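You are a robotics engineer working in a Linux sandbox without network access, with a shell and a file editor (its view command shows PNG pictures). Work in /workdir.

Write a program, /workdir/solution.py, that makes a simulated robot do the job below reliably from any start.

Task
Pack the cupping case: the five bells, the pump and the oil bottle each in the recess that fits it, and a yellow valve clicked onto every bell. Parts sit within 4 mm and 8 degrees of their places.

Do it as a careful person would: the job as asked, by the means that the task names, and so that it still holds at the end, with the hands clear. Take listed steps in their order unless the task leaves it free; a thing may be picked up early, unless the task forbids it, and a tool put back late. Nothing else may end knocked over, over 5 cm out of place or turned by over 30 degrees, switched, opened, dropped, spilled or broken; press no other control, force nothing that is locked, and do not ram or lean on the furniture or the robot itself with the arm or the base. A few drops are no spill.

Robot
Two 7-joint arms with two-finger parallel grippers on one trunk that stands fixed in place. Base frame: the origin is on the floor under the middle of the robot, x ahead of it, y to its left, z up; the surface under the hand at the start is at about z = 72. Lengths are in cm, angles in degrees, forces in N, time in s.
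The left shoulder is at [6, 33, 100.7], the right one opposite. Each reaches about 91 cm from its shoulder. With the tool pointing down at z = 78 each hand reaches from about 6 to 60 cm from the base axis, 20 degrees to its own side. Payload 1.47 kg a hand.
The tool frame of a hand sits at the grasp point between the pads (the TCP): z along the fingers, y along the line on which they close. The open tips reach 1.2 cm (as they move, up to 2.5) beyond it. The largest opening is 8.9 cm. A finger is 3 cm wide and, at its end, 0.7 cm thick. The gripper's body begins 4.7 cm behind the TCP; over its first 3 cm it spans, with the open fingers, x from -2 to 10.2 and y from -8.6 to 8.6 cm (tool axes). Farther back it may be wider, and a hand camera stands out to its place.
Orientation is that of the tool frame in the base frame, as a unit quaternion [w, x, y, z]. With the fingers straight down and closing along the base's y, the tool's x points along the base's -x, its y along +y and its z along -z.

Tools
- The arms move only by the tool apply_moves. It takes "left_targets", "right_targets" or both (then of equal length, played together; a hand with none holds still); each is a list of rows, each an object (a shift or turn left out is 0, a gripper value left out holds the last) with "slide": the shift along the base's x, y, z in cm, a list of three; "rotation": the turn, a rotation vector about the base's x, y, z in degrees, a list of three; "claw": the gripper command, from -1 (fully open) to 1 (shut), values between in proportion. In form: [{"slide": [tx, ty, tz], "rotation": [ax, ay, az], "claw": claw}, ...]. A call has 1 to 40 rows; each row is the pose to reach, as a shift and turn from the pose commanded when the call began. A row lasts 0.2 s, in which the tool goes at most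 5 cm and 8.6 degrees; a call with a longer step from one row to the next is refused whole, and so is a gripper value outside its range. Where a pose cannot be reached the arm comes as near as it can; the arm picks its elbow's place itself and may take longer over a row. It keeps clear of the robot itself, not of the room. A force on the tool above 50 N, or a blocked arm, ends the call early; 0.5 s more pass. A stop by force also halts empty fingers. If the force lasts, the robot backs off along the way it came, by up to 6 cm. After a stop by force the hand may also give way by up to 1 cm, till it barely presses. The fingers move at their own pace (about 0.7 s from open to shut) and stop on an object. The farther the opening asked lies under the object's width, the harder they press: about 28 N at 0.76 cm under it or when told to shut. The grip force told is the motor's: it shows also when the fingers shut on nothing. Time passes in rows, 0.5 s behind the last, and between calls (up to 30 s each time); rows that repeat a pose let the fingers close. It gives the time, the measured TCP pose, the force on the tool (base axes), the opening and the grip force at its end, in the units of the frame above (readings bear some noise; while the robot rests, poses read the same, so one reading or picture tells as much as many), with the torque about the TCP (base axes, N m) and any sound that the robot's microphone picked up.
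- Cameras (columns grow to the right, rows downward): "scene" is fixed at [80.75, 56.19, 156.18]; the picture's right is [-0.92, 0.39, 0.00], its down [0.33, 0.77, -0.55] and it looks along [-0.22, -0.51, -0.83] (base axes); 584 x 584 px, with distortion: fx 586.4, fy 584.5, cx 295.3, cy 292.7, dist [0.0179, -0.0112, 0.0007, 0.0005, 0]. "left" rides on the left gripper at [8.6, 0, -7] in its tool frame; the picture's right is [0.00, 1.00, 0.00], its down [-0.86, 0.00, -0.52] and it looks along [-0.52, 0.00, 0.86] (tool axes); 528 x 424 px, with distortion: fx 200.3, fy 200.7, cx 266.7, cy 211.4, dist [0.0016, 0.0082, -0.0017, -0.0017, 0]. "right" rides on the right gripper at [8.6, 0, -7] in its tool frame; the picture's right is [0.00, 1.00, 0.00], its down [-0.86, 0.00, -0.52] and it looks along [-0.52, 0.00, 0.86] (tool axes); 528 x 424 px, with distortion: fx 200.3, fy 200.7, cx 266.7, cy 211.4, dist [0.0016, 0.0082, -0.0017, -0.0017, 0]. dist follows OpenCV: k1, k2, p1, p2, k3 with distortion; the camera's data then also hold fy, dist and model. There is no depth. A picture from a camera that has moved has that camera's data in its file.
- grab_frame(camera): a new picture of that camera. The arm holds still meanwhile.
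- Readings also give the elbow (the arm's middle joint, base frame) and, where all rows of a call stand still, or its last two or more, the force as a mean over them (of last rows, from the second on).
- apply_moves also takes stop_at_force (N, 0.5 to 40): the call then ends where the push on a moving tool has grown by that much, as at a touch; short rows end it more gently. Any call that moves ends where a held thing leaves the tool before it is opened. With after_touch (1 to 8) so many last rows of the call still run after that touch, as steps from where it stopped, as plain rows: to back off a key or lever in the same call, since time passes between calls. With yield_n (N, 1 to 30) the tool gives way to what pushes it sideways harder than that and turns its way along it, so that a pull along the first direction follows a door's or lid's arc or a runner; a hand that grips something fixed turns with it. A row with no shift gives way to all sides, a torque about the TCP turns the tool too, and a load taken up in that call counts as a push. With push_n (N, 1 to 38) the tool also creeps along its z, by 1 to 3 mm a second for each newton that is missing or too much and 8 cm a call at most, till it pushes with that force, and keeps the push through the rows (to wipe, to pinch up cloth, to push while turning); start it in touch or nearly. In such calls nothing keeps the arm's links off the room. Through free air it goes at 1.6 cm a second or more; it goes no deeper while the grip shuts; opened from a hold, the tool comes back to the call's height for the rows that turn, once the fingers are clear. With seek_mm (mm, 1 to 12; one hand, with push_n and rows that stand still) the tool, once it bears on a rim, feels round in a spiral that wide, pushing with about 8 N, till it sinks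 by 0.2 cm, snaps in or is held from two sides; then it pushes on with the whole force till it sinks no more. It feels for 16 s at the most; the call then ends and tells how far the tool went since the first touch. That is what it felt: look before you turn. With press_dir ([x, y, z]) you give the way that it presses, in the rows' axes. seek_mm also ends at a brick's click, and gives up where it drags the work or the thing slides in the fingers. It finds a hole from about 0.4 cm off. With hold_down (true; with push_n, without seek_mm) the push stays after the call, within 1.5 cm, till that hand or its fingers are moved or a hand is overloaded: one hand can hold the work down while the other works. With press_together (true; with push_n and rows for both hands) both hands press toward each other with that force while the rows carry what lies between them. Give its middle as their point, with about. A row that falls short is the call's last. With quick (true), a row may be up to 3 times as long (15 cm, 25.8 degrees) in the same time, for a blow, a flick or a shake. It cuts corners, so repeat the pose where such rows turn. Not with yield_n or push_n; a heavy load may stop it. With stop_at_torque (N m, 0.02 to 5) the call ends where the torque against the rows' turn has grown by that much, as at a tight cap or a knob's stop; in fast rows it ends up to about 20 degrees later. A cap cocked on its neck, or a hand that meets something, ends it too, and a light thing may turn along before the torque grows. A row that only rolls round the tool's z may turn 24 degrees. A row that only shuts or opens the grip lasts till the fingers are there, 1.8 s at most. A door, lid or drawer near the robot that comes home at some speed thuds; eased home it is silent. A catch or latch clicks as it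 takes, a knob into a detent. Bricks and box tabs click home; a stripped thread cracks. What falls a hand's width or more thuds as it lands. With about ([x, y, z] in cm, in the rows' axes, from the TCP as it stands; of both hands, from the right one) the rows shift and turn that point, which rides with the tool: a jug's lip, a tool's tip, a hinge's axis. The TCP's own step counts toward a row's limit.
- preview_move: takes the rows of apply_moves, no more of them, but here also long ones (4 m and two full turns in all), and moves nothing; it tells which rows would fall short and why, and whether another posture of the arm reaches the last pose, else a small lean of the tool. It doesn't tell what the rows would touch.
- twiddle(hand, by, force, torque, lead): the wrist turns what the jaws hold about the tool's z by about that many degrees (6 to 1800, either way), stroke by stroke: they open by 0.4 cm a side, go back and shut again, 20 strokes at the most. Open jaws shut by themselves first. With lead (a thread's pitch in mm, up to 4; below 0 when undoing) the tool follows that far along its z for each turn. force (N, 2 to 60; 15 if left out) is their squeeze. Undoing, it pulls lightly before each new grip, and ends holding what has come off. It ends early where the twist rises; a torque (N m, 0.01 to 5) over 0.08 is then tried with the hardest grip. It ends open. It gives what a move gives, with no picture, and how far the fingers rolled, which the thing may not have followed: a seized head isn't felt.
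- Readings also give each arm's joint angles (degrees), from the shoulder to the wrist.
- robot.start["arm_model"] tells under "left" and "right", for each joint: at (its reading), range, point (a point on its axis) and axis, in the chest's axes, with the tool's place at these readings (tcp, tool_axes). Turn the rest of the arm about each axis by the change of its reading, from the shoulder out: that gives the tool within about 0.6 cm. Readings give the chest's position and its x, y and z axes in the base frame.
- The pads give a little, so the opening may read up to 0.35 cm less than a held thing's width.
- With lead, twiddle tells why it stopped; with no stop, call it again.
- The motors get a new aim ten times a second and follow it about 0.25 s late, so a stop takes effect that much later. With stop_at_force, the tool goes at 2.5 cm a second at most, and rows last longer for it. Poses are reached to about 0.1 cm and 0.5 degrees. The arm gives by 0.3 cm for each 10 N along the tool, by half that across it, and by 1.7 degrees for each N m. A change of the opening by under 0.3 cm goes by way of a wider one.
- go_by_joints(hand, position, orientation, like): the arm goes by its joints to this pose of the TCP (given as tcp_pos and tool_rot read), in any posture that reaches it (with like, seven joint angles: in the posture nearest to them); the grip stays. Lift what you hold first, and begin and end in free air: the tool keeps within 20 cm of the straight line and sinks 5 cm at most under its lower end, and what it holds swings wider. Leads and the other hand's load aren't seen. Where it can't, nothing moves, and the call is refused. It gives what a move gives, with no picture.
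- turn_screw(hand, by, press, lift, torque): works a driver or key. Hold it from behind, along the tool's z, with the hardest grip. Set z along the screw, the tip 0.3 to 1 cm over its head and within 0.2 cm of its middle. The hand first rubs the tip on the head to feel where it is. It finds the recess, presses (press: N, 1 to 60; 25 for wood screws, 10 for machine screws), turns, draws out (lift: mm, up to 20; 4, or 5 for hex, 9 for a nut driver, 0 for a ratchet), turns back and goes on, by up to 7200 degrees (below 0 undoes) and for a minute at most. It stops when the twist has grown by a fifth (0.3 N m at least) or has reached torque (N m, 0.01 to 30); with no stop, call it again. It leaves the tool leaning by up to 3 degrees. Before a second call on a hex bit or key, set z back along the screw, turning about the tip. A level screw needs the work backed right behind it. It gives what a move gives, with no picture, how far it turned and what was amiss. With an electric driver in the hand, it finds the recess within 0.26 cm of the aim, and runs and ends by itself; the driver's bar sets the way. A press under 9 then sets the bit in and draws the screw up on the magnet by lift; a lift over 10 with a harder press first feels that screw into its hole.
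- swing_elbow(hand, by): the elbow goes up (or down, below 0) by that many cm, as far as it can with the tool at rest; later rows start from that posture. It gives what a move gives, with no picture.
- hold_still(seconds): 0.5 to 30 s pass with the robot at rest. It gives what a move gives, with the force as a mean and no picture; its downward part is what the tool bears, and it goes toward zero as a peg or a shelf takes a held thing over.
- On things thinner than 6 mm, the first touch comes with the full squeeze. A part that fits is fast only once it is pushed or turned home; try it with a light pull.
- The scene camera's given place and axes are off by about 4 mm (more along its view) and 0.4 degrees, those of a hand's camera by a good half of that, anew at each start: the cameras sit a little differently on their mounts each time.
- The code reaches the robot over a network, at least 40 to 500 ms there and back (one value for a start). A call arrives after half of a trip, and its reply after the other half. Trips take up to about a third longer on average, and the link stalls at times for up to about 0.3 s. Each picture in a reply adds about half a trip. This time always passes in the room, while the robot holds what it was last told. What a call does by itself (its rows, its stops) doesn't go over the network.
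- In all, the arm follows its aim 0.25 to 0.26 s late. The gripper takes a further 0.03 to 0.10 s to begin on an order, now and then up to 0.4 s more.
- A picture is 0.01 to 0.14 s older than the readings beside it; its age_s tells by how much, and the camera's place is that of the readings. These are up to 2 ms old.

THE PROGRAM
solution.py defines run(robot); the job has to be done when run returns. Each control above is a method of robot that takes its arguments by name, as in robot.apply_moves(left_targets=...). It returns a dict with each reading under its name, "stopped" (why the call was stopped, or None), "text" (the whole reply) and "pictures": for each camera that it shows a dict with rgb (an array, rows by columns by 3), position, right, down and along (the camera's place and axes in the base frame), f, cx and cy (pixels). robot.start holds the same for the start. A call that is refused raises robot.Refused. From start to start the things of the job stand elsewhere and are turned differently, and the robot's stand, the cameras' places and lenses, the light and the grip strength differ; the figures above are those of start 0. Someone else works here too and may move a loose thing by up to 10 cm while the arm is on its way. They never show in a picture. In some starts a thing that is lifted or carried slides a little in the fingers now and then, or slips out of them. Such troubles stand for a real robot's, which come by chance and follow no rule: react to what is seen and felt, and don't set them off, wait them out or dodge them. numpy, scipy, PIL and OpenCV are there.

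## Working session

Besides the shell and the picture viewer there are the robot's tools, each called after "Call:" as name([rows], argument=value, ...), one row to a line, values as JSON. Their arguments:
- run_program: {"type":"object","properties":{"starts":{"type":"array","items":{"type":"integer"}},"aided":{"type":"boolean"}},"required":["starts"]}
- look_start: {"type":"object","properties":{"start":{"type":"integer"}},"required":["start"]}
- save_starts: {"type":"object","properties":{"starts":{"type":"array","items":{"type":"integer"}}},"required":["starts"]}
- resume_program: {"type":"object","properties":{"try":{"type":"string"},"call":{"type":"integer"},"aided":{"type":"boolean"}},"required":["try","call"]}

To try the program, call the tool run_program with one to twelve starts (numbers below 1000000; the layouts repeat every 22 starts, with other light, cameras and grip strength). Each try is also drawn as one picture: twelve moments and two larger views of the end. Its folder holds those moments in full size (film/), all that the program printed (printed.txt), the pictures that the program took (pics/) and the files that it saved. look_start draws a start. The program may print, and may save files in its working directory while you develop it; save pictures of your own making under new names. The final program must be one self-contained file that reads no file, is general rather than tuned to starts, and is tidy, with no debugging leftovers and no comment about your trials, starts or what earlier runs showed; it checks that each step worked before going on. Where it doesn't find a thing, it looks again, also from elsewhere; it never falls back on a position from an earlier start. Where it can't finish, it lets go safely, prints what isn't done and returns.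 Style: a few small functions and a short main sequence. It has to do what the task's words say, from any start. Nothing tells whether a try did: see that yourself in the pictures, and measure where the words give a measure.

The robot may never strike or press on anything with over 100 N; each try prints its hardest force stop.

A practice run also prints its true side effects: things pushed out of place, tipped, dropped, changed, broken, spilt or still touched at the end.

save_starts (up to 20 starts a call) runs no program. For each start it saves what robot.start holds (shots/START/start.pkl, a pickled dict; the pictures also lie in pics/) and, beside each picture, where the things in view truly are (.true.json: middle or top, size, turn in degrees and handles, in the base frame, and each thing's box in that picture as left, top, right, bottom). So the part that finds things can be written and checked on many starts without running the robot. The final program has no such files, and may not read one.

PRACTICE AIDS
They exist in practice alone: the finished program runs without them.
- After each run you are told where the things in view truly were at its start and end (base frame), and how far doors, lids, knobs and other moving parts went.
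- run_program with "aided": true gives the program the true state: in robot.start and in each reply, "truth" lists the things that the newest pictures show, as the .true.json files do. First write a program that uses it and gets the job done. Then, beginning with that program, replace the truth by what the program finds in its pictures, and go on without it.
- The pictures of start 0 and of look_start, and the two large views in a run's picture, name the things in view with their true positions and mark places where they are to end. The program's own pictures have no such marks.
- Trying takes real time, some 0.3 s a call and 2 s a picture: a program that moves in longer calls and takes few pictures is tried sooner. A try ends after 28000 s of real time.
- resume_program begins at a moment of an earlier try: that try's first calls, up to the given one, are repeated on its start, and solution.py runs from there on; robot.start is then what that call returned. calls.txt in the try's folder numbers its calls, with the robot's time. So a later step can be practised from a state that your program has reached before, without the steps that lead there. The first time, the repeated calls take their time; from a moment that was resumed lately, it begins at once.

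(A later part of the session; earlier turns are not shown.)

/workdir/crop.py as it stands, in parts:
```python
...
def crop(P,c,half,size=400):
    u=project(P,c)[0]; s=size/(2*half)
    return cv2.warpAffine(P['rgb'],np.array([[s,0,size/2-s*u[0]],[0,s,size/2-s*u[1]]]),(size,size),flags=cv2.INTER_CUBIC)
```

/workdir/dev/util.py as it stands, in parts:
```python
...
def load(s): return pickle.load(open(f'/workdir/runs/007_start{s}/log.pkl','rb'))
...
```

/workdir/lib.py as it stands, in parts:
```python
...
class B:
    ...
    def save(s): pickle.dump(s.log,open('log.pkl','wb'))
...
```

View /workdir/runs/020_start226/film.png

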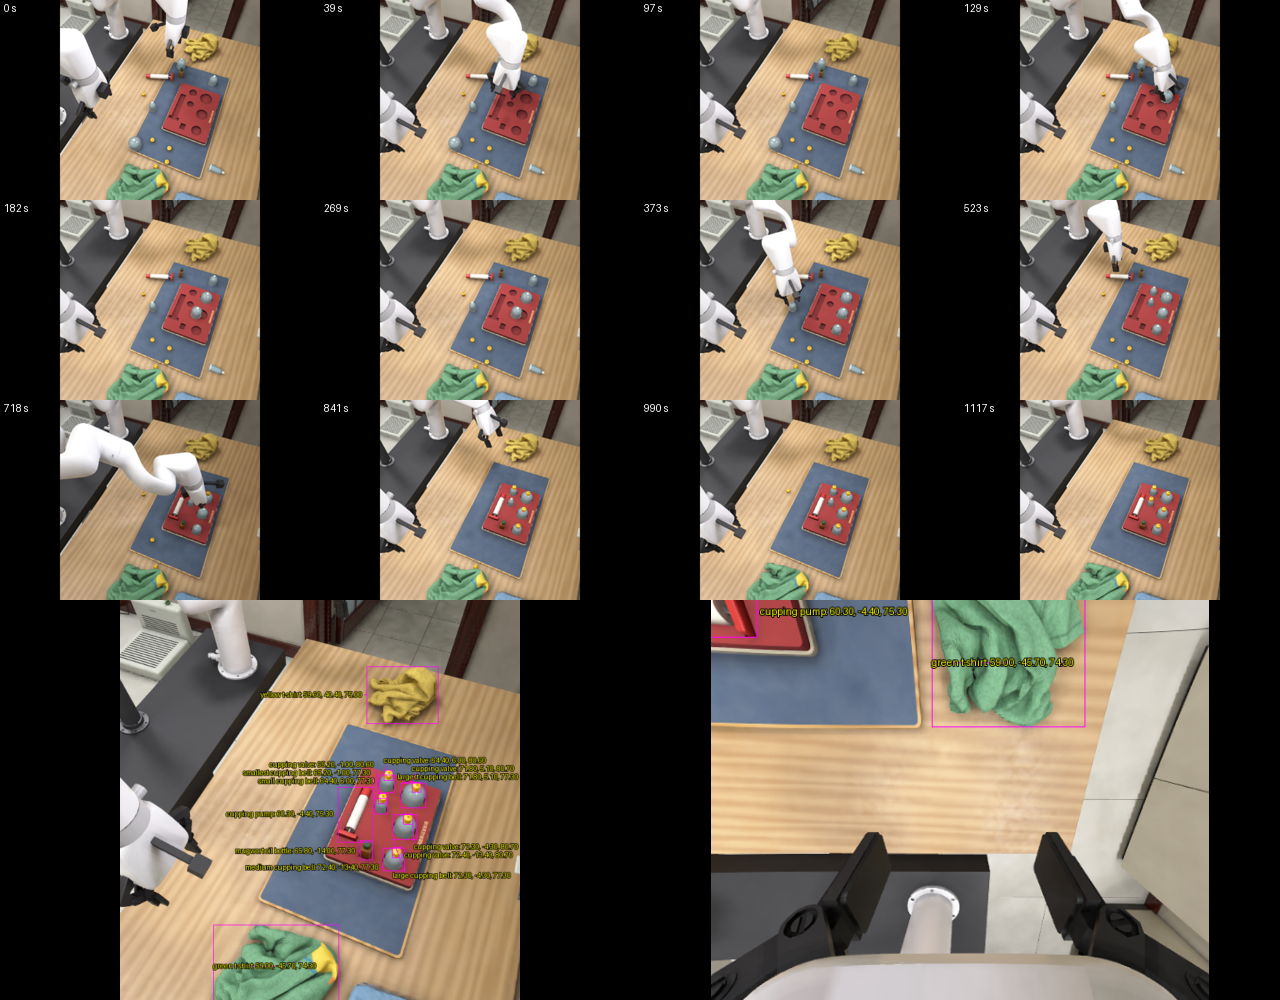

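Call:
run_program(starts=[221,232,233,234,235,236,237,238,239,240,241], aided=false)

```text
start 221: the program ran to its end; ended at 865 s after 394 calls; force stops 0; side effects: none; picture: runs/021_start221/film.png
truly, at the start (base frame, cm): largest cupping bell middle [64.2, -15.5, 76.1], turned -9.0 degrees; large cupping bell middle [83.2, 34.0, 75.6], turned -89.0 degrees; medium cupping bell middle [73.9, 46.6, 74.2], turned 22.0 degrees; small cupping bell middle [53.5, -12.1, 76.1], turned -13.0 degrees; smallest cupping bell middle [42.1, -5.1, 73.4], turned -88.0 degrees; cupping pump middle [41.7, 27.2, 73.7], turned 18.0 degrees; mugwort oil bottle middle [41.8, 2.2, 73.3], turned -44.0 degrees; cupping valve middle [41.7, 14.6, 73.2], turned -17.0 degrees; cupping valve middle [50.2, 6.3, 74.1], turned 85.0 degrees; cupping valve middle [47.2, -13.6, 74.1], turned -64.0 degrees; cupping valve middle [44.5, 19.8, 72.9], turned -87.0 degrees; cupping valve middle [61.6, -6.7, 74.1], turned 117.0 degrees; green t-shirt middle [58.9, -31.0, 74.6]; cupping work board middle [63.5, 11.0, 72.4], turned -90.0 degrees; cupping case middle [67.5, 11.0, 74.2], turned -90.0 degrees
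truly, at the end (base frame, cm): largest cupping bell middle [71.8, 19.9, 77.3], turned 30.0 degrees; large cupping bell middle [72.4, 10.5, 77.3], turned -107.0 degrees; medium cupping bell middle [72.4, 1.6, 77.3], turned -35.0 degrees; small cupping bell middle [64.5, 21.0, 77.3], turned 20.0 degrees; smallest cupping bell middle [65.3, 13.9, 77.3], turned 120.0 degrees; cupping pump middle [60.4, 10.5, 75.3], turned -91.0 degrees; mugwort oil bottle middle [65.8, 1.0, 77.3], turned 90.0 degrees; cupping valve middle [72.4, 1.6, 80.7], turned -39.0 degrees; cupping valve middle [71.8, 19.9, 80.7], turned 109.0 degrees; cupping valve middle [72.4, 10.5, 80.7], turned -31.0 degrees; cupping valve middle [65.3, 13.9, 80.6], turned -121.0 degrees; cupping valve middle [64.5, 21.0, 80.6], turned 160.0 degrees; green t-shirt middle [58.9, -31.0, 74.6]; yellow t-shirt middle [59.6, 55.4, 75.0]
Looking again: something is in the way to the pump.
The case is packed.

start 232: the program ran to its end; ended at 851 s after 410 calls; force stops 0; side effects: none; picture: runs/021_start232/film.png
truly, at the start (base frame, cm): largest cupping bell middle [77.3, -14.7, 76.1], turned -123.0 degrees; large cupping bell middle [77.0, 38.9, 76.1], turned -55.0 degrees; medium cupping bell middle [42.5, 25.0, 75.2], turned -167.0 degrees; small cupping bell middle [61.5, -10.6, 76.1], turned 6.0 degrees; smallest cupping bell middle [58.2, -17.9, 76.1], turned -177.0 degrees; cupping pump middle [63.9, 35.2, 74.1], turned -11.0 degrees; mugwort oil bottle middle [43.2, 16.1, 75.2], turned -113.0 degrees; cupping valve middle [85.4, 28.7, 74.1], turned -134.0 degrees; cupping valve middle [72.3, -6.6, 74.1], turned -94.0 degrees; cupping valve middle [43.3, -1.0,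 73.2], turned 65.0 degrees; cupping valve middle [48.9, 6.8, 72.9], turned 15.0 degrees; cupping valve middle [48.4, -5.8, 73.2], turned 27.0 degrees; green t-shirt middle [63.9, -31.0, 74.6]; cupping work board middle [68.5, 11.0, 72.4], turned -90.0 degrees; cupping case middle [72.5, 11.0, 74.2], turned -90.0 degrees
truly, at the end (base frame, cm): largest cupping bell middle [76.7, 20.0, 77.3], turned -108.0 degrees; large cupping bell middle [77.3, 10.5, 77.3], turned -70.0 degrees; medium cupping bell middle [77.4, 1.5, 77.3], turned 164.0 degrees; small cupping bell middle [69.6, 21.0, 77.3], turned 30.0 degrees; smallest cupping bell middle [70.3, 13.9, 77.3], turned -108.0 degrees; cupping pump middle [65.3, 10.5, 75.3], turned -91.0 degrees; mugwort oil bottle middle [70.8, 1.1, 77.3], turned -90.0 degrees; cupping valve middle [69.6, 21.0, 80.6], turned -136.0 degrees; cupping valve middle [77.4, 1.5, 80.7], turned -142.0 degrees; cupping valve middle [76.7, 20.0, 80.7], turned 96.0 degrees; cupping valve middle [70.3, 13.9, 80.6], turned 46.0 degrees; cupping valve middle [77.3, 10.5, 80.7], turned 62.0 degrees; green t-shirt middle [63.9, -31.0, 74.6]; yellow t-shirt middle [64.6, 55.4, 75.0]
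The case is packed.

start 233: the program ran to its end; ended at 830 s after 414 calls; force stops 0; side effects: none; picture: runs/021_start233/film.png
truly, at the start (base frame, cm): largest cupping bell middle [83.6, -12.7, 75.2], turned -78.0 degrees; large cupping bell middle [65.5, 34.5, 76.1], turned 176.0 degrees; medium cupping bell middle [79.4, 26.2, 76.1], turned 14.0 degrees; small cupping bell middle [42.4, -17.8, 75.2], turned -45.0 degrees; smallest cupping bell middle [72.4, -26.4, 73.4], turned 11.0 degrees; cupping pump middle [43.6, 29.6, 73.8], turned -128.0 degrees; mugwort oil bottle middle [69.2, 23.6, 76.1], turned -155.0 degrees; cupping valve middle [61.7, -11.2, 74.1], turned -53.0 degrees; cupping valve middle [53.4, 21.5, 74.1], turned 151.0 degrees; cupping valve middle [38.1, 4.6, 73.2], turned 156.0 degrees; cupping valve middle [51.7, -16.3, 74.1], turned 20.0 degrees; cupping valve middle [45.3, -4.7, 73.2], turned -137.0 degrees; green t-shirt middle [58.9, -36.0, 74.6]; cupping work board middle [63.5, 6.0, 72.4], turned -90.0 degrees; cupping case middle [67.5, 6.0, 74.2], turned -90.0 degrees; yellow t-shirt middle [59.6, 50.4, 75.0]
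truly, at the end (base frame, cm): largest cupping bell middle [71.8, 15.0, 77.3], turned -64.0 degrees; large cupping bell middle [72.3, 5.4, 77.3], turned 154.0 degrees; medium cupping bell middle [72.4, -3.5, 77.3], turned -9.0 degrees; small cupping bell middle [64.5, 15.9, 77.3], turned -9.0 degrees; smallest cupping bell middle [65.3, 9.0, 77.3], turned 24.0 degrees; cupping pump middle [60.4, 5.4, 75.3], turned -90.0 degrees; mugwort oil bottle middle [65.8, -4.0, 77.3], turned -90.0 degrees; cupping valve middle [64.5, 15.9, 80.6], turned 8.0 degrees; cupping valve middle [65.4, 9.0, 80.6], turned 146.0 degrees; cupping valve middle [71.8, 15.0, 80.7], turned -165.0 degrees; cupping valve middle [72.4, -3.5, 80.6], turned 32.0 degrees; cupping valve middle [72.3, 5.4, 80.7], turned -154.0 degrees; green t-shirt middle [58.9, -36.0, 74.6]; yellow t-shirt middle [59.6, 50.4, 75.0]
truly, parts that move: rubber bands drawer slides from 0 (shut) to 90 (open) mm: 0 at the start, 0 to 0 on the way, 0 at the end; odds and ends drawer slides from 0 (shut) to 90 (open) mm: 0 at the start, 0 to 0 on the way, 0 at the end
Looking again: stopped in row 1 (right hand): the held thing left the tool; the commanded pose is now the measured one.
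The case is packed.

start 234: the program ran to its end; ended at 891 s after 390 calls; force stops 0; side effects: none; picture: runs/021_start234/film.png
truly, at the start (base frame, cm): largest cupping bell middle [84.0, -20.1, 75.2], turned -102.0 degrees; large cupping bell middle [70.4, 26.6, 76.1], turned 168.0 degrees; medium cupping bell middle [53.8, 26.2, 76.1], turned 90.0 degrees; small cupping bell middle [49.0, -18.0, 76.1], turned -14.0 degrees; smallest cupping bell middle [58.4, -16.6, 76.1], turned 149.0 degrees; cupping pump middle [49.8, 10.5, 74.1], turned -88.0 degrees; mugwort oil bottle middle [73.2, 39.2, 73.3], turned 76.0 degrees; cupping valve middle [65.8, -17.3, 74.1], turned 139.0 degrees; cupping valve middle [36.0, 12.2, 73.2], turned 133.0 degrees; cupping valve middle [72.9, -16.1, 74.1], turned -88.0 degrees; cupping valve middle [51.9, 21.6, 74.1], turned -180.0 degrees; cupping valve middle [40.5, 24.1, 73.2], turned 33.0 degrees; green t-shirt middle [58.9, -36.0, 74.6]; cupping work board middle [63.5, 6.0, 72.4], turned -90.0 degrees; cupping case middle [67.5, 6.0, 74.2], turned -90.0 degrees
truly, at the end (base frame, cm): largest cupping bell middle [71.8, 15.0, 77.3], turned -61.0 degrees; large cupping bell middle [72.4, 5.6, 77.3], turned 138.0 degrees; medium cupping bell middle [72.4, -3.5, 77.3], turned 42.0 degrees; small cupping bell middle [64.5, 16.0, 77.3], turned 13.0 degrees; smallest cupping bell middle [65.4, 9.0, 77.3], turned 164.0 degrees; cupping pump middle [60.4, 5.5, 75.3], turned -90.0 degrees; mugwort oil bottle middle [65.8, -4.0, 77.3], turned -89.0 degrees; cupping valve middle [72.4, -3.5, 80.7], turned 150.0 degrees; cupping valve middle [72.4, 5.6, 80.7], turned 108.0 degrees; cupping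 valve middle [65.4, 9.0, 80.6], turned -26.0 degrees; cupping valve middle [64.5, 16.0, 80.6], turned 180.0 degrees; cupping valve middle [71.8, 15.0, 80.7], turned 8.0 degrees; green t-shirt middle [58.9, -36.0, 74.6]; yellow t-shirt middle [59.6, 50.4, 75.0]
truly, parts that move: flat batteries drawer slides from 0 (shut) to 90 (open) mm: 0 at the start, 0 to 0 on the way, 0 at the end; spare pegs drawer slides from 0 (shut) to 90 (open) mm: 0 at the start, 0 to 0 on the way, 0 at the end; odds and ends drawer slides from 0 (shut) to 90 (open) mm: 0 at the start, 0 to 0 on the way, 0 at the end; rubber bands drawer slides from 0 (shut) to 90 (open) mm: 0 at the start, 0 to 0 on the way, 0 at the end
The case is packed.

start 235: the program ran to its end; ended at 741 s after 402 calls; force stops 0; side effects: none; picture: runs/021_start235/film.png
truly, at the start (base frame, cm): largest cupping bell middle [84.5, 1.9, 75.2], turned 117.0 degrees; large cupping bell middle [59.9, 28.8, 76.1], turned -114.0 degrees; medium cupping bell middle [86.6, 13.3, 75.2], turned -33.0 degrees; small cupping bell middle [41.1, -5.1, 73.8], turned 86.0 degrees; smallest cupping bell middle [54.8, -16.0, 76.1], turned 92.0 degrees; cupping pump middle [43.0, 24.1, 73.8], turned -39.0 degrees; mugwort oil bottle middle [41.9, 7.2, 73.0], turned -94.0 degrees; cupping valve middle [68.9, 31.1, 74.1], turned 156.0 degrees; cupping valve middle [72.7, 32.2, 74.1], turned 101.0 degrees; cupping valve middle [43.0, -17.4, 73.2], turned 106.0 degrees; cupping valve middle [53.4, 10.5, 74.1], turned -44.0 degrees; cupping valve middle [40.1, 2.2, 73.2], turned 68.0 degrees; green t-shirt middle [58.9, -36.0, 74.6]; cupping work board middle [63.5, 6.0, 72.4], turned -90.0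 degrees; cupping case middle [67.5, 6.0, 74.2], turned -90.0 degrees
truly, at the end (base frame, cm): largest cupping bell middle [71.8, 14.9, 77.3], turned 111.0 degrees; large cupping bell middle [72.4, 5.4, 77.3], turned -133.0 degrees; medium cupping bell middle [72.5, -3.5, 77.3], turned -147.0 degrees; small cupping bell middle [64.6, 15.9, 77.3], turned -52.0 degrees; smallest cupping bell middle [65.4, 9.0, 77.3], turned 96.0 degrees; cupping pump middle [60.4, 5.4, 75.3], turned -90.0 degrees; mugwort oil bottle middle [65.7, -4.0, 77.3], turned 91.0 degrees; cupping valve middle [65.4, 9.0, 80.6], turned 142.0 degrees; cupping valve middle [72.5, -3.5, 80.7], turned 70.0 degrees; cupping valve middle [72.4, 5.4, 80.7], turned 135.0 degrees; cupping valve middle [64.6, 15.9, 80.6], turned -52.0 degrees; cupping valve middle [71.8, 14.9, 80.7], turned 96.0 degrees; green t-shirt middle [58.9, -36.0, 74.6]; yellow t-shirt middle [59.6, 50.4, 75.0]
truly, parts that move: flat batteries drawer slides from 0 (shut) to 90 (open) mm: 0 at the start, 0 to 0 on the way, 0 at the end; spare pegs drawer slides from 0 (shut) to 90 (open) mm: 0 at the start, 0 to 0 on the way, 0 at the end; odds and ends drawer slides from 0 (shut) to 90 (open) mm: 0 at the start, 0 to 0 on the way, 0 at the end; rubber bands drawer slides from 0 (shut) to 90 (open) mm: 0 at the start, 0 to 0 on the way, 0 at the end
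The case is packed.

start 236: the program ran to its end; ended at 853 s after 411 calls; force stops 0; side effects: none; picture: runs/021_start236/film.png
truly, at the start (base frame, cm): largest cupping bell middle [57.8, -21.9, 76.1], turned 178.0 degrees; large cupping bell middle [52.1, 6.9, 76.1], turned -98.0 degrees; medium cupping bell middle [78.3, 32.1, 76.1], turned 83.0 degrees; small cupping bell middle [68.5, -20.9, 76.1], turned -93.0 degrees; smallest cupping bell middle [75.8, -20.5, 76.1], turned -172.0 degrees; cupping pump middle [39.5, 25.7, 73.2], turned -73.0 degrees; mugwort oil bottle middle [64.3, 23.8, 76.1], turned 69.0 degrees; cupping valve middle [44.8, -15.7, 72.9], turned -85.0 degrees; cupping valve middle [42.4, 15.1, 73.2], turned -17.0 degrees; cupping valve middle [59.4, 28.0, 74.1], turned 58.0 degrees; cupping valve middle [45.2, 9.5, 73.2], turned 128.0 degrees; cupping valve middle [41.5, -8.9, 73.2], turned -17.0 degrees; green t-shirt middle [58.9, -36.0, 74.6]; cupping work board middle [63.5, 6.0, 72.4], turned -90.0 degrees; cupping case middle [67.5, 6.0, 74.2], turned -90.0 degrees
truly, at the end (base frame, cm): largest cupping bell middle [71.7, 15.1, 77.3], turned -141.0 degrees; large cupping bell middle [72.5, 5.5, 77.3], turned -127.0 degrees; medium cupping bell middle [72.5, -3.5, 77.3], turned 54.0 degrees; small cupping bell middle [64.5, 16.0, 77.3], turned -74.0 degrees; smallest cupping bell middle [65.4, 9.1, 77.3], turned -138.0 degrees; cupping pump middle [60.3, 5.7, 75.3], turned -90.0 degrees; mugwort oil bottle middle [65.8, -3.9, 77.3], turned 90.0 degrees; cupping valve middle [65.4, 9.1, 80.6], turned -98.0 degrees; cupping valve middle [72.5, -3.5, 80.7], turned -33.0 degrees; cupping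 valve middle [64.5, 16.0, 80.6], turned 52.0 degrees; cupping valve middle [72.5, 5.5, 80.7], turned 108.0 degrees; cupping valve middle [71.7, 15.1, 80.7], turned 11.0 degrees; green t-shirt middle [58.9, -36.0, 74.6]; yellow t-shirt middle [59.6, 50.4, 75.0]
truly, parts that move: flat batteries drawer slides from 0 (shut) to 90 (open) mm: 0 at the start, 0 to 0 on the way, 0 at the end; spare pegs drawer slides from 0 (shut) to 90 (open) mm: 0 at the start, 0 to 0 on the way, 0 at the end; rubber bands drawer slides from 0 (shut) to 90 (open) mm: 0 at the start, 0 to 0 on the way, 0 at the end; odds and ends drawer slides from 0 (shut) to 90 (open) mm: 0 at the start, 0 to 0 on the way, 0 at the end
Looking again: something is in the way to the valve.
The case is packed.

start 237: the program ran to its end; ended at 886 s after 436 calls; force stops 0; side effects: none; picture: runs/021_start237/film.png
truly, at the start (base frame, cm): largest cupping bell middle [73.0, -18.2, 76.1], turned -165.0 degrees; large cupping bell middle [73.0, 24.6, 76.1], turned -95.0 degrees; medium cupping bell middle [87.3, 31.0, 74.1], turned 28.0 degrees; small cupping bell middle [63.8, -19.5, 76.1], turned -19.0 degrees; smallest cupping bell middle [50.8, 3.4, 76.1], turned 66.0 degrees; cupping pump middle [51.5, 20.5, 74.1], turned -84.0 degrees; mugwort oil bottle middle [60.8, 23.1, 76.1], turned -136.0 degrees; cupping valve middle [37.6, 10.3, 73.2], turned -55.0 degrees; cupping valve middle [41.4, 16.1, 73.2], turned -118.0 degrees; cupping valve middle [54.0, 7.9, 74.1], turned -94.0 degrees; cupping valve middle [47.8, -4.2, 74.1], turned 134.0 degrees; cupping valve middle [45.2, 3.1, 73.2], turned 118.0 degrees; cupping work board middle [63.5, 1.0, 72.4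], turned -90.0 degrees; green t-shirt middle [58.9, -41.0, 74.6]; cupping case middle [67.5, 1.0, 74.2], turned -90.0 degrees
truly, at the end (base frame, cm): largest cupping bell middle [71.8, 10.0, 77.3], turned 160.0 degrees; large cupping bell middle [72.4, 0.4, 77.3], turned -120.0 degrees; medium cupping bell middle [72.3, -8.4, 77.3], turned -171.0 degrees; small cupping bell middle [64.6, 11.0, 77.3], turned -8.0 degrees; smallest cupping bell middle [65.4, 4.1, 77.3], turned 58.0 degrees; cupping pump middle [60.4, 0.5, 75.3], turned -90.0 degrees; mugwort oil bottle middle [65.8, -8.9, 77.3], turned -90.0 degrees; cupping valve middle [72.3, -8.4, 80.7], turned -94.0 degrees; cupping valve middle [71.8, 10.0, 80.7], turned -179.0 degrees; cupping valve middle [64.6, 11.0, 80.6], turned -126.0 degrees; cupping valve middle [72.4, 0.4, 80.7], turned 146.0 degrees; cupping valve middle [65.4, 4.1, 80.6], turned 96.0 degrees; green t-shirt middle [58.9, -41.0, 74.6]; yellow t-shirt middle [59.6, 45.4, 75.0]
truly, parts that move: spare pegs drawer slides from 0 (shut) to 90 (open) mm: 0 at the start, 0 to 0 on the way, 0 at the end; flat batteries drawer slides from 0 (shut) to 90 (open) mm: 0 at the start, 0 to 0 on the way, 0 at the end; rubber bands drawer slides from 0 (shut) to 90 (open) mm: 0 at the start, 0 to 0 on the way, 0 at the end; odds and ends drawer slides from 0 (shut) to 90 (open) mm: 0 at the start, 0 to 0 on the way, 0 at the end
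Looking again: the fingers did not close on the valve.
The case is packed.

start 238: the program ran to its end; ended at 934 s after 451 calls; force stops 0; side effects: none; picture: runs/021_start238/film.png
truly, at the start (base frame, cm): largest cupping bell middle [66.0, -24.9, 76.1], turned -133.0 degrees; large cupping bell middle [56.9, 23.2, 76.1], turned -118.0 degrees; medium cupping bell middle [78.9, 22.9, 76.1], turned 166.0 degrees; small cupping bell middle [40.8, -3.9, 73.8], turned 55.0 degrees; smallest cupping bell middle [47.3, -17.9, 76.1], turned -154.0 degrees; cupping pump middle [47.6, 14.8, 74.1], turned -89.0 degrees; mugwort oil bottle middle [76.1, 16.6, 76.1], turned -154.0 degrees; cupping valve middle [36.2, -4.2, 73.2], turned 1.0 degrees; cupping valve middle [66.7, -35.5, 72.9], turned -146.0 degrees; cupping valve middle [43.5, -7.4, 72.9], turned 87.0 degrees; cupping valve middle [83.4, 4.4, 72.9], turned 96.0 degrees; cupping valve middle [39.0, -12.6, 73.2], turned 97.0 degrees; green t-shirt middle [58.9, -46.0, 74.6]; cupping case middle [67.5, -4.0, 74.2], turned -90.0 degrees; cupping work board middle [63.5, -4.0, 72.4], turned -90.0 degrees; folded child's t-shirt middle [84.0, -48.9, 75.1], turned -89.0 degrees
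truly, at the end (base frame, cm): largest cupping bell middle [71.7, 5.0, 77.3], turned -112.0 degrees; large cupping bell middle [72.3, -4.5, 77.3], turned -146.0 degrees; medium cupping bell middle [72.4, -13.3, 77.3], turned -179.0 degrees; small cupping bell middle [64.7, 6.0, 77.3], turned -1.0 degrees; smallest cupping bell middle [65.4, -0.9, 77.3], turned -124.0 degrees; cupping pump middle [60.4, -4.4, 75.3], turned -90.0 degrees; mugwort oil bottle middle [65.8, -14.0, 77.3], turned -89.0 degrees; cupping valve middle [71.7, 5.0, 80.7], turned 14.0 degrees; cupping valve middle [65.4, -0.9, 80.6], turned -120.0 degrees; cupping valve middle [72.4, -13.3, 80.6], turned 137.0 degrees; cupping valve middle [64.7, 6.0, 80.6], turned -132.0 degrees; cupping valve middle [72.3, -4.5, 80.7], turned 124.0 degrees; yellow t-shirt middle [59.6, 40.4, 75.0]; green t-shirt middle [59.0, -45.7, 74.3]
The case is packed.

start 239: the program ran to its end; ended at 903 s after 434 calls; force stops 0; side effects: none; picture: runs/021_start239/film.png
truly, at the start (base frame, cm): largest cupping bell middle [88.6, 7.9, 75.2], turned -97.0 degrees; large cupping bell middle [49.5, 30.4, 76.1], turned 46.0 degrees; medium cupping bell middle [73.3, 33.2, 76.1], turned 134.0 degrees; small cupping bell middle [52.2, -18.9, 76.1], turned -165.0 degrees; smallest cupping bell middle [85.0, -11.7, 73.4], turned -91.0 degrees; cupping pump middle [43.8, 19.5, 73.9], turned 171.0 degrees; mugwort oil bottle middle [58.0, 24.5, 76.1], turned -53.0 degrees; cupping valve middle [47.0, -21.7, 74.1], turned -121.0 degrees; cupping valve middle [44.8, -13.8, 72.9], turned 86.0 degrees; cupping valve middle [64.9, -15.0, 74.1], turned -75.0 degrees; cupping valve middle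 [40.6, 6.7, 73.2], turned -128.0 degrees; cupping valve middle [57.4, -17.5, 74.1], turned 96.0 degrees; cupping case middle [67.5, 6.0, 74.2], turned -90.0 degrees; cupping work board middle [63.5, 6.0, 72.4], turned -90.0 degrees; yellow t-shirt middle [59.6, 50.4, 75.0]; flat batteries drawer middle [97.7, 18.8, 102.4], slid to 0.0 (shut 0.0, open 9.0)
truly, at the end (base frame, cm): largest cupping bell middle [71.7, 15.0, 77.3], turned -71.0 degrees; large cupping bell middle [72.3, 5.4, 77.3], turned -13.0 degrees; medium cupping bell middle [72.4, -3.5, 77.3], turned 96.0 degrees; small cupping bell middle [64.5, 15.9, 77.3], turned -131.0 degrees; smallest cupping bell middle [65.3, 9.1, 77.3], turned -151.0 degrees; cupping pump middle [60.4, 5.4, 75.3], turned -90.0 degrees; mugwort oil bottle middle [65.8, -3.9, 77.3], turned -89.0 degrees; cupping valve middle [72.3, 5.4, 80.7], turned -89.0 degrees; cupping valve middle [65.3, 9.1, 80.6], turned -103.0 degrees; cupping valve middle [72.4, -3.5, 80.6], turned -59.0 degrees; cupping valve middle [71.7, 15.0, 80.7], turned -115.0 degrees; cupping valve middle [64.5, 15.9, 80.6], turned 131.0 degrees; green t-shirt middle [58.9, -36.0, 74.6]; yellow t-shirt middle [59.6, 50.4, 75.0]
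truly, parts that move: flat batteries drawer slides from 0 (shut) to 90 (open) mm: 0 at the start, 0 to 0 on the way, 0 at the end; spare pegs drawer slides from 0 (shut) to 90 (open) mm: 0 at the start, 0 to 0 on the way, 0 at the end; rubber bands drawer slides from 0 (shut) to 90 (open) mm: 0 at the start, 0 to 0 on the way, 0 at the end; odds and ends drawer slides from 0 (shut) to 90 (open) mm: 0 at the start, 0 to 0 on the way, 0 at the end
Looking again: the fingers did not close on the valve.
The case is packed.

start 240: the program ran to its end; ended at 824 s after 415 calls; force stops 0; side effects: none; picture: runs/021_start240/film.png
truly, at the start (base frame, cm): largest cupping bell middle [83.2, -8.5, 75.7], turned -115.0 degrees; large cupping bell middle [42.9, 36.2, 75.2], turned -19.0 degrees; medium cupping bell middle [79.6, 33.8, 76.1], turned -144.0 degrees; small cupping bell middle [53.1, -17.7, 76.1], turned -54.0 degrees; smallest cupping bell middle [62.3, -14.5, 76.1], turned 56.0 degrees; cupping pump middle [51.5, 30.5, 74.1], turned -84.0 degrees; mugwort oil bottle middle [65.8, 36.7, 76.1], turned -46.0 degrees; cupping valve middle [46.8, 13.4, 74.1], turned -55.0 degrees; cupping valve middle [57.8, 35.8, 74.1], turned 75.0 degrees; cupping valve middle [69.7, 31.3, 74.1], turned 41.0 degrees; cupping valve middle [72.0, -16.8, 74.1], turned -125.0 degrees; cupping valve middle [53.9, -1.3, 74.1], turned 49.0 degrees; green t-shirt middle [58.9, -31.0, 74.6]; cupping work board middle [63.5, 11.0, 72.4], turned -90.0 degrees; cupping case middle [67.5, 11.0, 74.2], turned -90.0 degrees; yellow t-shirt middle [59.6, 55.4, 75.0]
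truly, at the end (base frame, cm): largest cupping bell middle [71.7, 19.9, 77.3], turned -84.0 degrees; large cupping bell middle [72.3, 10.5, 77.3], turned -47.0 degrees; medium cupping bell middle [72.3, 1.4, 77.3], turned -175.0 degrees; small cupping bell middle [64.6, 21.0, 77.3], turned 1.0 degrees; smallest cupping bell middle [65.3, 13.9, 77.3], turned 152.0 degrees; cupping pump middle [60.3, 10.4, 75.3], turned -91.0 degrees; mugwort oil bottle middle [65.7, 0.9, 77.3], turned -90.0 degrees; cupping valve middle [72.3, 10.5, 80.7], turned -41.0 degrees; cupping valve middle [64.6, 21.0, 80.6], turned 61.0 degrees; cupping valve middle [72.3, 1.4, 80.6], turned 2.0 degrees; cupping valve middle [71.7, 19.9, 80.7], turned -93.0 degrees; cupping valve middle [65.3, 13.9, 80.6], turned 74.0 degrees; green t-shirt middle [58.9, -31.0, 74.6]; yellow t-shirt middle [59.6, 55.4, 75.0]
truly, parts that move: flat batteries drawer slides from 0 (shut) to 90 (open) mm: 0 at the start, 0 to 0 on the way, 0 at the end; spare pegs drawer slides from 0 (shut) to 90 (open) mm: 0 at the start, 0 to 0 on the way, 0 at the end; rubber bands drawer slides from 0 (shut) to 90 (open) mm: 0 at the start, 0 to 0 on the way, 0 at the end; odds and ends drawer slides from 0 (shut) to 90 (open) mm: 0 at the start, 0 to 0 on the way, 0 at the end
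Looking again: stopped in row 2 (left hand): the held thing left the tool; the commanded pose is now the measured one.
The case is packed.

start 241: the program ran to its end; ended at 881 s after 420 calls; force stops 0; side effects: none; picture: runs/021_start241/film.png
truly, at the start (base frame, cm): largest cupping bell middle [86.8, 3.6, 75.2], turned -2.0 degrees; large cupping bell middle [61.2, 35.8, 76.1], turned -122.0 degrees; medium cupping bell middle [77.7, 31.4, 76.1], turned -72.0 degrees; small cupping bell middle [43.6, -1.5, 75.2], turned 15.0 degrees; smallest cupping bell middle [51.1, -10.3, 76.1], turned -46.0 degrees; cupping pump middle [49.4, 32.9, 74.1], turned -101.0 degrees; mugwort oil bottle middle [50.7, 22.2, 76.1], turned 158.0 degrees; cupping valve middle [84.4, 18.8, 73.2], turned -99.0 degrees; cupping valve middle [47.1, 4.6, 74.1], turned -52.0 degrees; cupping valve middle [41.1, 12.3, 73.2], turned -123.0 degrees; cupping valve middle [60.3, -16.4, 74.1], turned -77.0 degrees; cupping valve middle [65.1, -19.4, 73.2], turned -129.0 degrees; cupping work board middle [63.5, 11.0, 72.4], turned -90.0 degrees; cupping case middle [67.5, 11.0, 74.2], turned -90.0 degrees; yellow t-shirt middle [59.6, 55.4, 75.0]; green t-shirt middle [58.9, -31.0, 74.6]
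truly, at the end (base frame, cm): largest cupping bell middle [71.8, 19.9, 77.3], turned -4.0 degrees; large cupping bell middle [72.4, 10.4, 77.3], turned -138.0 degrees; medium cupping bell middle [72.3, 1.4, 77.3], turned -105.0 degrees; small cupping bell middle [64.5, 20.9, 77.3], turned 51.0 degrees; smallest cupping bell middle [65.2, 14.0, 77.3], turned -21.0 degrees; cupping pump middle [60.4, 10.5, 75.3], turned -90.0 degrees; mugwort oil bottle middle [65.6, 0.9, 77.3], turned 90.0 degrees; cupping valve middle [65.2, 14.0, 80.6], turned -61.0 degrees; cupping valve middle [71.8, 19.9, 80.7], turned -37.0 degrees; cupping valve middle [72.3, 1.4, 80.7], turned -150.0 degrees; cupping valve middle [72.4, 10.4, 80.7], turned -31.0 degrees; cupping valve middle [64.5, 20.9, 80.6], turned -65.0 degrees; green t-shirt middle [59.0, -30.8, 74.3]; yellow t-shirt middle [59.6, 55.4, 75.0]
truly, parts that move: rubber bands drawer slides from 0 (shut) to 90 (open) mm: 0 at the start, 0 to 0 on the way, 0 at the end; odds and ends drawer slides from 0 (shut) to 90 (open) mm: 0 at the start, 0 to 0 on the way, 0 at the end
The case is packed.
```

```bash
cd /workdir; cat > dev/ends.py <<'E'
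import glob,sys
from PIL import Image,ImageDraw
import numpy as np
dirs=sorted(sum((glob.glob(f'/workdir/runs/{r}_start*') for r in sys.argv[1:]),[]),key=lambda d:int(d.split('start')[1]))
W=260; cols=6; out=Image.new('RGB',(W*cols,W*(-(-len(dirs)//cols))))
for k,d in enumerate(dirs):
    im=Image.open(sorted(glob.glob(d+'/film/*.png'))[-1]).convert('RGB'); a=np.array(im).astype(float)
    m=(a[...,0]>1.9*a[...,1])&(a[...,0]>90)&(a[...,0]>1.7*a[...,2])
    from scipy import ndimage
    l,n=ndimage.label(ndimage.binary_closing(m,iterations=3)); b=np.bincount(l[l>0]).argmax(); y,x=ndimage.center_of_mass(l==b)
    c=im.crop((int(x-110),int(y-110),int(x+110),int(y+110))).resize((W,W),Image.LANCZOS); ImageDraw.Draw(c).text((4,4),d.split('start')[1],fill='white')
    out.paste(c,(k%cols*W,k//cols*W))
out.save('/workdir/v/ends.png')
E
python dev/ends.py 020 021; ls runs/021_start221/pics | wc -l; ls runs/021_start221/pics | head -8; cat dev/t11.py | head -30; grep -n "grab_frame" runs/021_start221/calls.txt | tr '\n' ';' | cut -c1-3000
```

```text
154
000_left.json
000_left.png
000_right.json
000_right.png
000_scene.json
000_scene.png
008_left.json
008_left.png
from util import *
import json,os
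CAM=pose([8.6,0,-7],np.array([[0,1,0],[-0.857,0,-0.515],[-0.515,0,0.857]]).T)
def pic(run,n,opening=8.88):
    f=glob.glob(f'/workdir/runs/{run}/pics/{n:03d}_*.png')[0]; J=json.load(open(f[:-3]+'json'))
    cam=pose(J['position'],np.array([J[a] for a in('right','down','along')]).T)
    t=cam@np.linalg.inv(CAM); t[:3,:3]=Rotation.from_matrix(t[:3,:3]).as_matrix()
    return dict(J,rgb=cv2.imread(f)[...,::-1].copy(),hand=f.split('_')[-1][:-4],tool=t,opening=opening)
if __name__=='__main__':
    run='015_start53'; ns=[int(os.path.basename(f)[:3]) for f in sorted(glob.glob(f'/workdir/runs/{run}/pics/*_left.png'))]
    print(ns)
    g=colour_gains([pic(run,n) for n in ns[2:8]]); print(g)
    v=View(pic(run,526,1.9),g,np.zeros(6))
    print(v.rgb[248:286:3,256:282:3].round().astype(int).transpose(2,0,1))
    cv2.imwrite('/tmp/a.png',cv2.resize(np.hstack([(v.rgb*2).clip(0,255).astype(np.uint8)[220:310,222:312],LUT[v.labels][220:310,222:312],LUT[label_colours(v.rgb)][220:310,222:312]]),None,fx=4.5,fy=4.5,interpolation=0)[...,::-1])
6:6 14.1 s grab_frame;9:9 20.1 s grab_frame;11:11 23.5 s grab_frame;13:13 26.8 s grab_frame;15:15 30.9 s grab_frame;17:17 36.8 s grab_frame;19:19 40.7 s grab_frame;22:22 47.5 s grab_frame;24:24 51.0 s grab_frame;26:26 54.3 s grab_frame;28:28 59.0 s grab_frame;30:30 64.9 s grab_frame;32:32 69.4 s grab_frame;36:36 99.2 s grab_frame;45:45 116.3 s grab_frame;57:57 136.2 s grab_frame;62:62 147.6 s grab_frame;71:71 163.4 s grab_frame;82:82 182.3 s grab_frame;87:87 197.7 s grab_frame;97:97 219.1 s grab_frame;105:105 233.5 s grab_frame;112:112 253.3 s grab_frame;121:121 269.5 s grab_frame;131:131 287.8 s grab_frame;137:137 305.0 s grab_frame;147:147 326.9 s grab_frame;155:155 341.5 s grab_frame;162:162 357.3 s grab_frame;173:173 375.9 s grab_frame;175:175 379.3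 s grab_frame;177:177 382.8 s grab_frame;179:179 387.2 s grab_frame;182:182 394.3 s grab_frame;184:184 399.3 s grab_frame;187:187 406.4 s grab_frame;189:189 410.0 s grab_frame;191:191 413.6 s grab_frame;193:193 417.9 s grab_frame;195:195 424.0 s grab_frame;197:197 428.4 s grab_frame;201:201 453.2 s grab_frame;210:210 470.7 s grab_frame;218:218 484.6 s grab_frame;231:231 517.7 s grab_frame;241:241 538.6 s grab_frame;250:250 555.0 s grab_frame;257:257 573.4 s grab_frame;266:266 590.1 s grab_frame;275:275 605.9 s grab_frame;279:279 617.3 s grab_frame;288:288 634.5 s grab_frame;298:298 652.2 s grab_frame;302:302 664.0 s grab_frame;311:311 682.5 s grab_frame;320:320 698.2 s grab_frame;324:324 710.4 s grab_frame;333:333 728.1 s grab_frame;342:342 743.9 s grab_frame;346:346 759.0 s grab_frame;356:356 781.0 s grab_frame;365:365 797.0 s grab_frame;370:370 810.3 s grab_frame;372:372 813.9 s grab_frame;374:374 817.6 s grab_frame;376:376 821.7 s grab_frame;378:378 827.6 s grab_frame;380:380 830.9 s grab_frame;383:383 838.2 s grab_frame;385:385 842.1 s grab_frame;387:387 845.2 s grab_frame;389:389 850.0 s grab_frame;391:391 856.1 s grab_frame;393:393 860.4 s grab_frame;
```

View /workdir/v/ends.png

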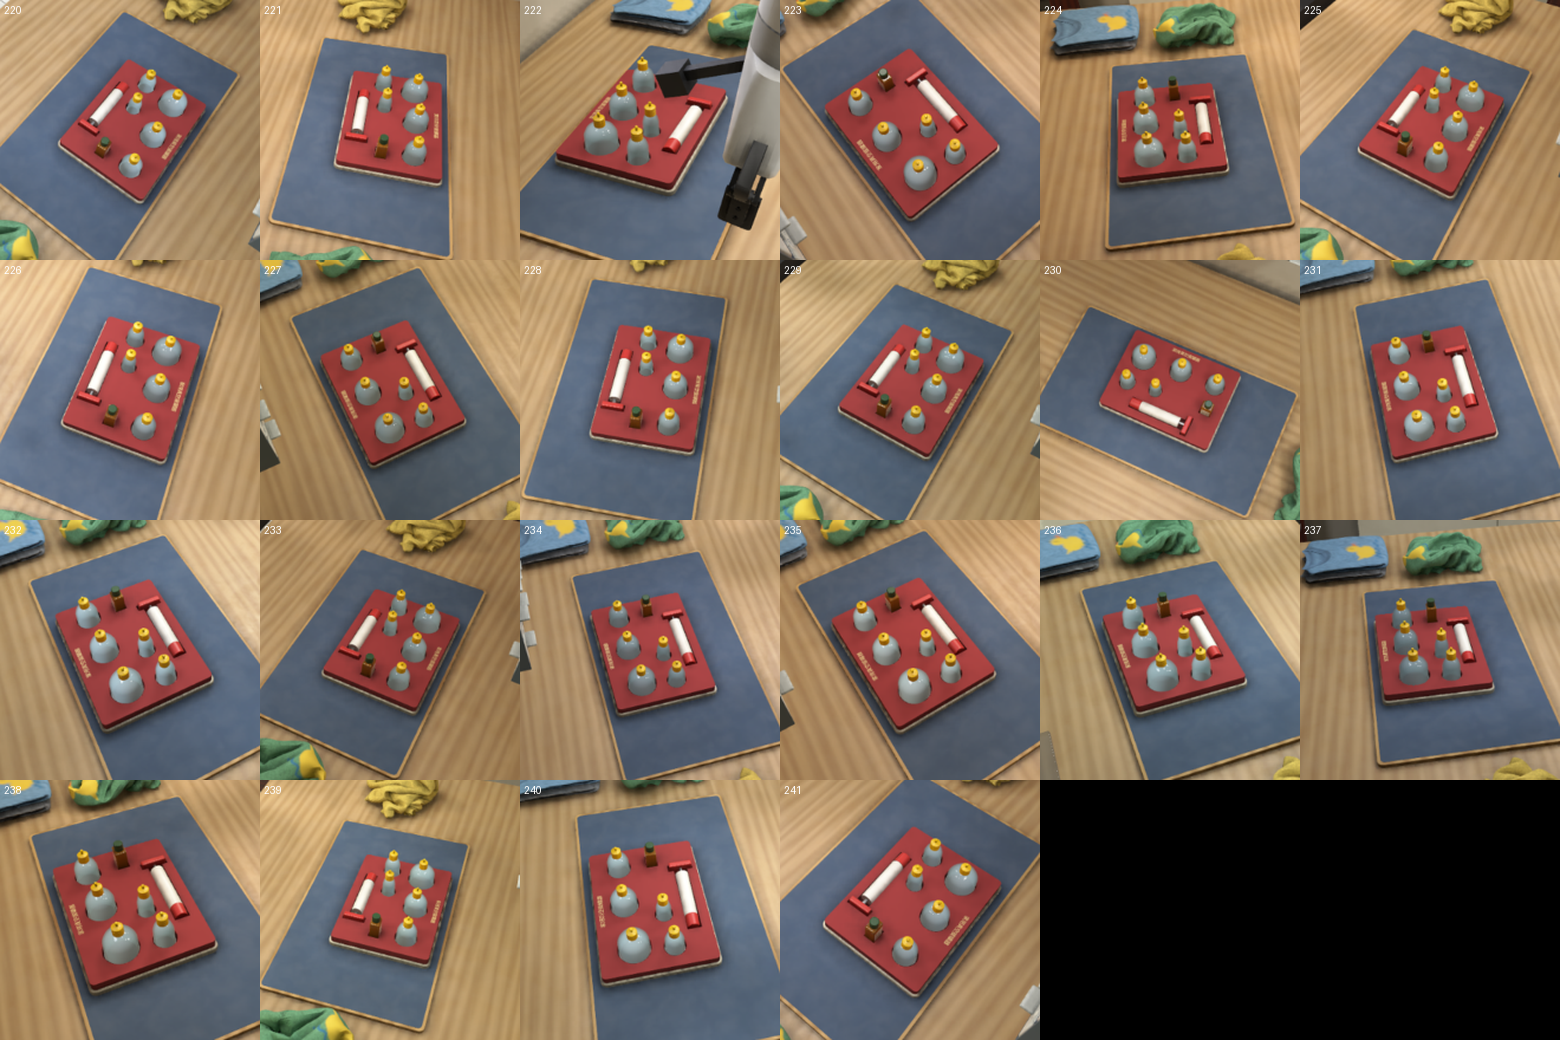

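```bash
cd /workdir; for s in 221 236; do python - $s <<'E'
import sys,glob,json,os
s=sys.argv[1]
fs=sorted(glob.glob(f'/workdir/runs/021_start{s}/pics/*.json'))
print(s,' '.join('%s%s(%.0f,%.0f,%.0f)'%(os.path.basename(f)[:3],os.path.basename(f)[4],*json.load(open(f))['position']) for f in fs[15:]))
E
done
```

```text
221 041r(47,13,102) 048l(67,-19,95) 059l(73,20,95) 073l(76,19,94) 079l(87,34,93) 090l(71,11,96) 103l(74,10,95) 109l(69,58,85) 121l(66,3,96) 130l(69,3,95) 138l(58,-17,93) 149l(67,20,95) 160l(70,19,94) 167l(31,-6,86) 178l(57,16,95) 187l(60,15,94) 195l(50,30,90) 206l(52,40,101) 209l(73,38,101) 211l(73,13,100) 213l(66,19,97) 216l(63,5,96) 219l(51,11,103) 222r(47,-11,104) 224r(72,-16,101) 226r(75,13,102) 228r(60,14,96) 231r(67,6,95) 233r(47,15,101) 238l(49,29,89) 247l(60,4,91) 256l(60,1,91) 270r(39,2,93) 281r(66,-8,87) 290r(66,-11,87) 298l(56,3,91) 307l(75,19,98) 317l(78,18,97) 321l(52,-18,91) 331l(76,10,98) 341l(79,9,98) 346r(44,18,93) 355r(73,2,99) 364r(76,4,99) 369l(65,-12,92) 378l(68,20,98) 388l(71,19,97) 392r(42,20,93) 402r(65,4,90) 412r(65,1,89) 417l(53,35,103) 419l(75,40,101) 421l(75,10,100) 423l(67,13,98) 426l(62,3,97) 428l(44,5,101) 431r(49,-13,102) 433r(76,-12,100) 435r(76,7,102) 437r(59,18,96) 439r(62,10,98) 441r(45,12,101)
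236 041r(47,7,102) 049l(60,-26,95) 063l(73,15,96) 077l(76,14,94) 083r(54,10,94) 094r(73,6,96) 106r(75,8,95) 112l(83,32,94) 122l(74,-4,95) 131l(76,-6,95) 137r(73,-20,95) 147r(66,17,95) 157r(68,18,94) 163r(82,-20,93) 174r(68,11,95) 185r(70,12,94) 192r(37,33,89) 202r(60,10,91) 211r(60,13,91) 227l(48,4,91) 239l(53,28,104) 241l(76,35,102) 243l(74,11,102) 245l(69,7,97) 247l(60,-1,96) 249l(46,9,103) 253r(51,-22,104) 255r(76,-18,103) 257r(78,3,99) 259r(60,13,96) 261r(70,3,98) 264r(43,7,102) 269l(69,22,93) 278l(68,-4,95) 297l(71,-4,95) 302l(46,-13,92) 311l(74,15,98) 324l(77,14,98) 328l(50,10,92) 339l(74,5,99) 350l(77,4,99) 355r(46,19,92) 364r(75,-2,98) 378r(77,-1,98) 382l(66,27,91) 393l(68,15,97) 404l(71,14,97) 408l(42,-16,94) 418l(68,18,89) 429l(69,21,89) 435l(54,28,102) 437l(74,34,103) 439l(75,11,99) 441l(69,9,97) 443l(60,3,98) 445l(50,2,102) 448r(52,-15,103) 450r(72,-17,102) 452r(79,1,101) 455r(64,11,97) 457r(69,6,98) 459r(45,6,103)
```

```bash
cd /workdir; python - <<'E'
from PIL import Image,ImageDraw
import glob
rows=[('221',[195,206,238]),('236',[227,249,328])]
out=Image.new('RGB',(528*3,424*2))
for r,(s,ns) in enumerate(rows):
    for c,n in enumerate(ns):
        im=Image.open(glob.glob(f'runs/021_start{s}/pics/{n:03d}_*.png')[0]).convert('RGB'); ImageDraw.Draw(im).text((4,4),f'{s} #{n}',fill='white'); out.paste(im,(c*528,r*424))
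out.save('v/stops.png')
E
sed -n 160,173p runs/021_start221/calls.txt; grep -n "" runs/021_start236/calls.txt | sed -n 188,206p
```

```text
160 354.1 s preview_move
161 357.0 s apply_moves
162 357.3 s grab_frame
163 358.2 s preview_move
164 359.7 s apply_moves
165 362.6 s apply_moves
166 364.9 s apply_moves
167 365.9 s apply_moves
168 368.0 s apply_moves
169 369.4 s apply_moves
170 370.8 s apply_moves
171 373.6 s apply_moves
172 375.6 s apply_moves
173 375.9 s grab_frame
188:188 392.2 s apply_moves
189:189 396.8 s apply_moves
190:190 398.5 s preview_move
191:191 402.3 s apply_moves
192:192 402.6 s grab_frame
193:193 404.3 s preview_move
194:194 405.9 s apply_moves
195:195 409.1 s apply_moves
196:196 411.5 s apply_moves
197:197 412.4 s apply_moves
198:198 414.4 s apply_moves
199:199 415.8 s apply_moves
200:200 417.4 s apply_moves
201:201 421.1 s apply_moves
202:202 423.3 s apply_moves
203:203 423.6 s grab_frame
204:204 426.7 s apply_moves
205:205 427.0 s grab_frame
206:206 429.9 s apply_moves
```

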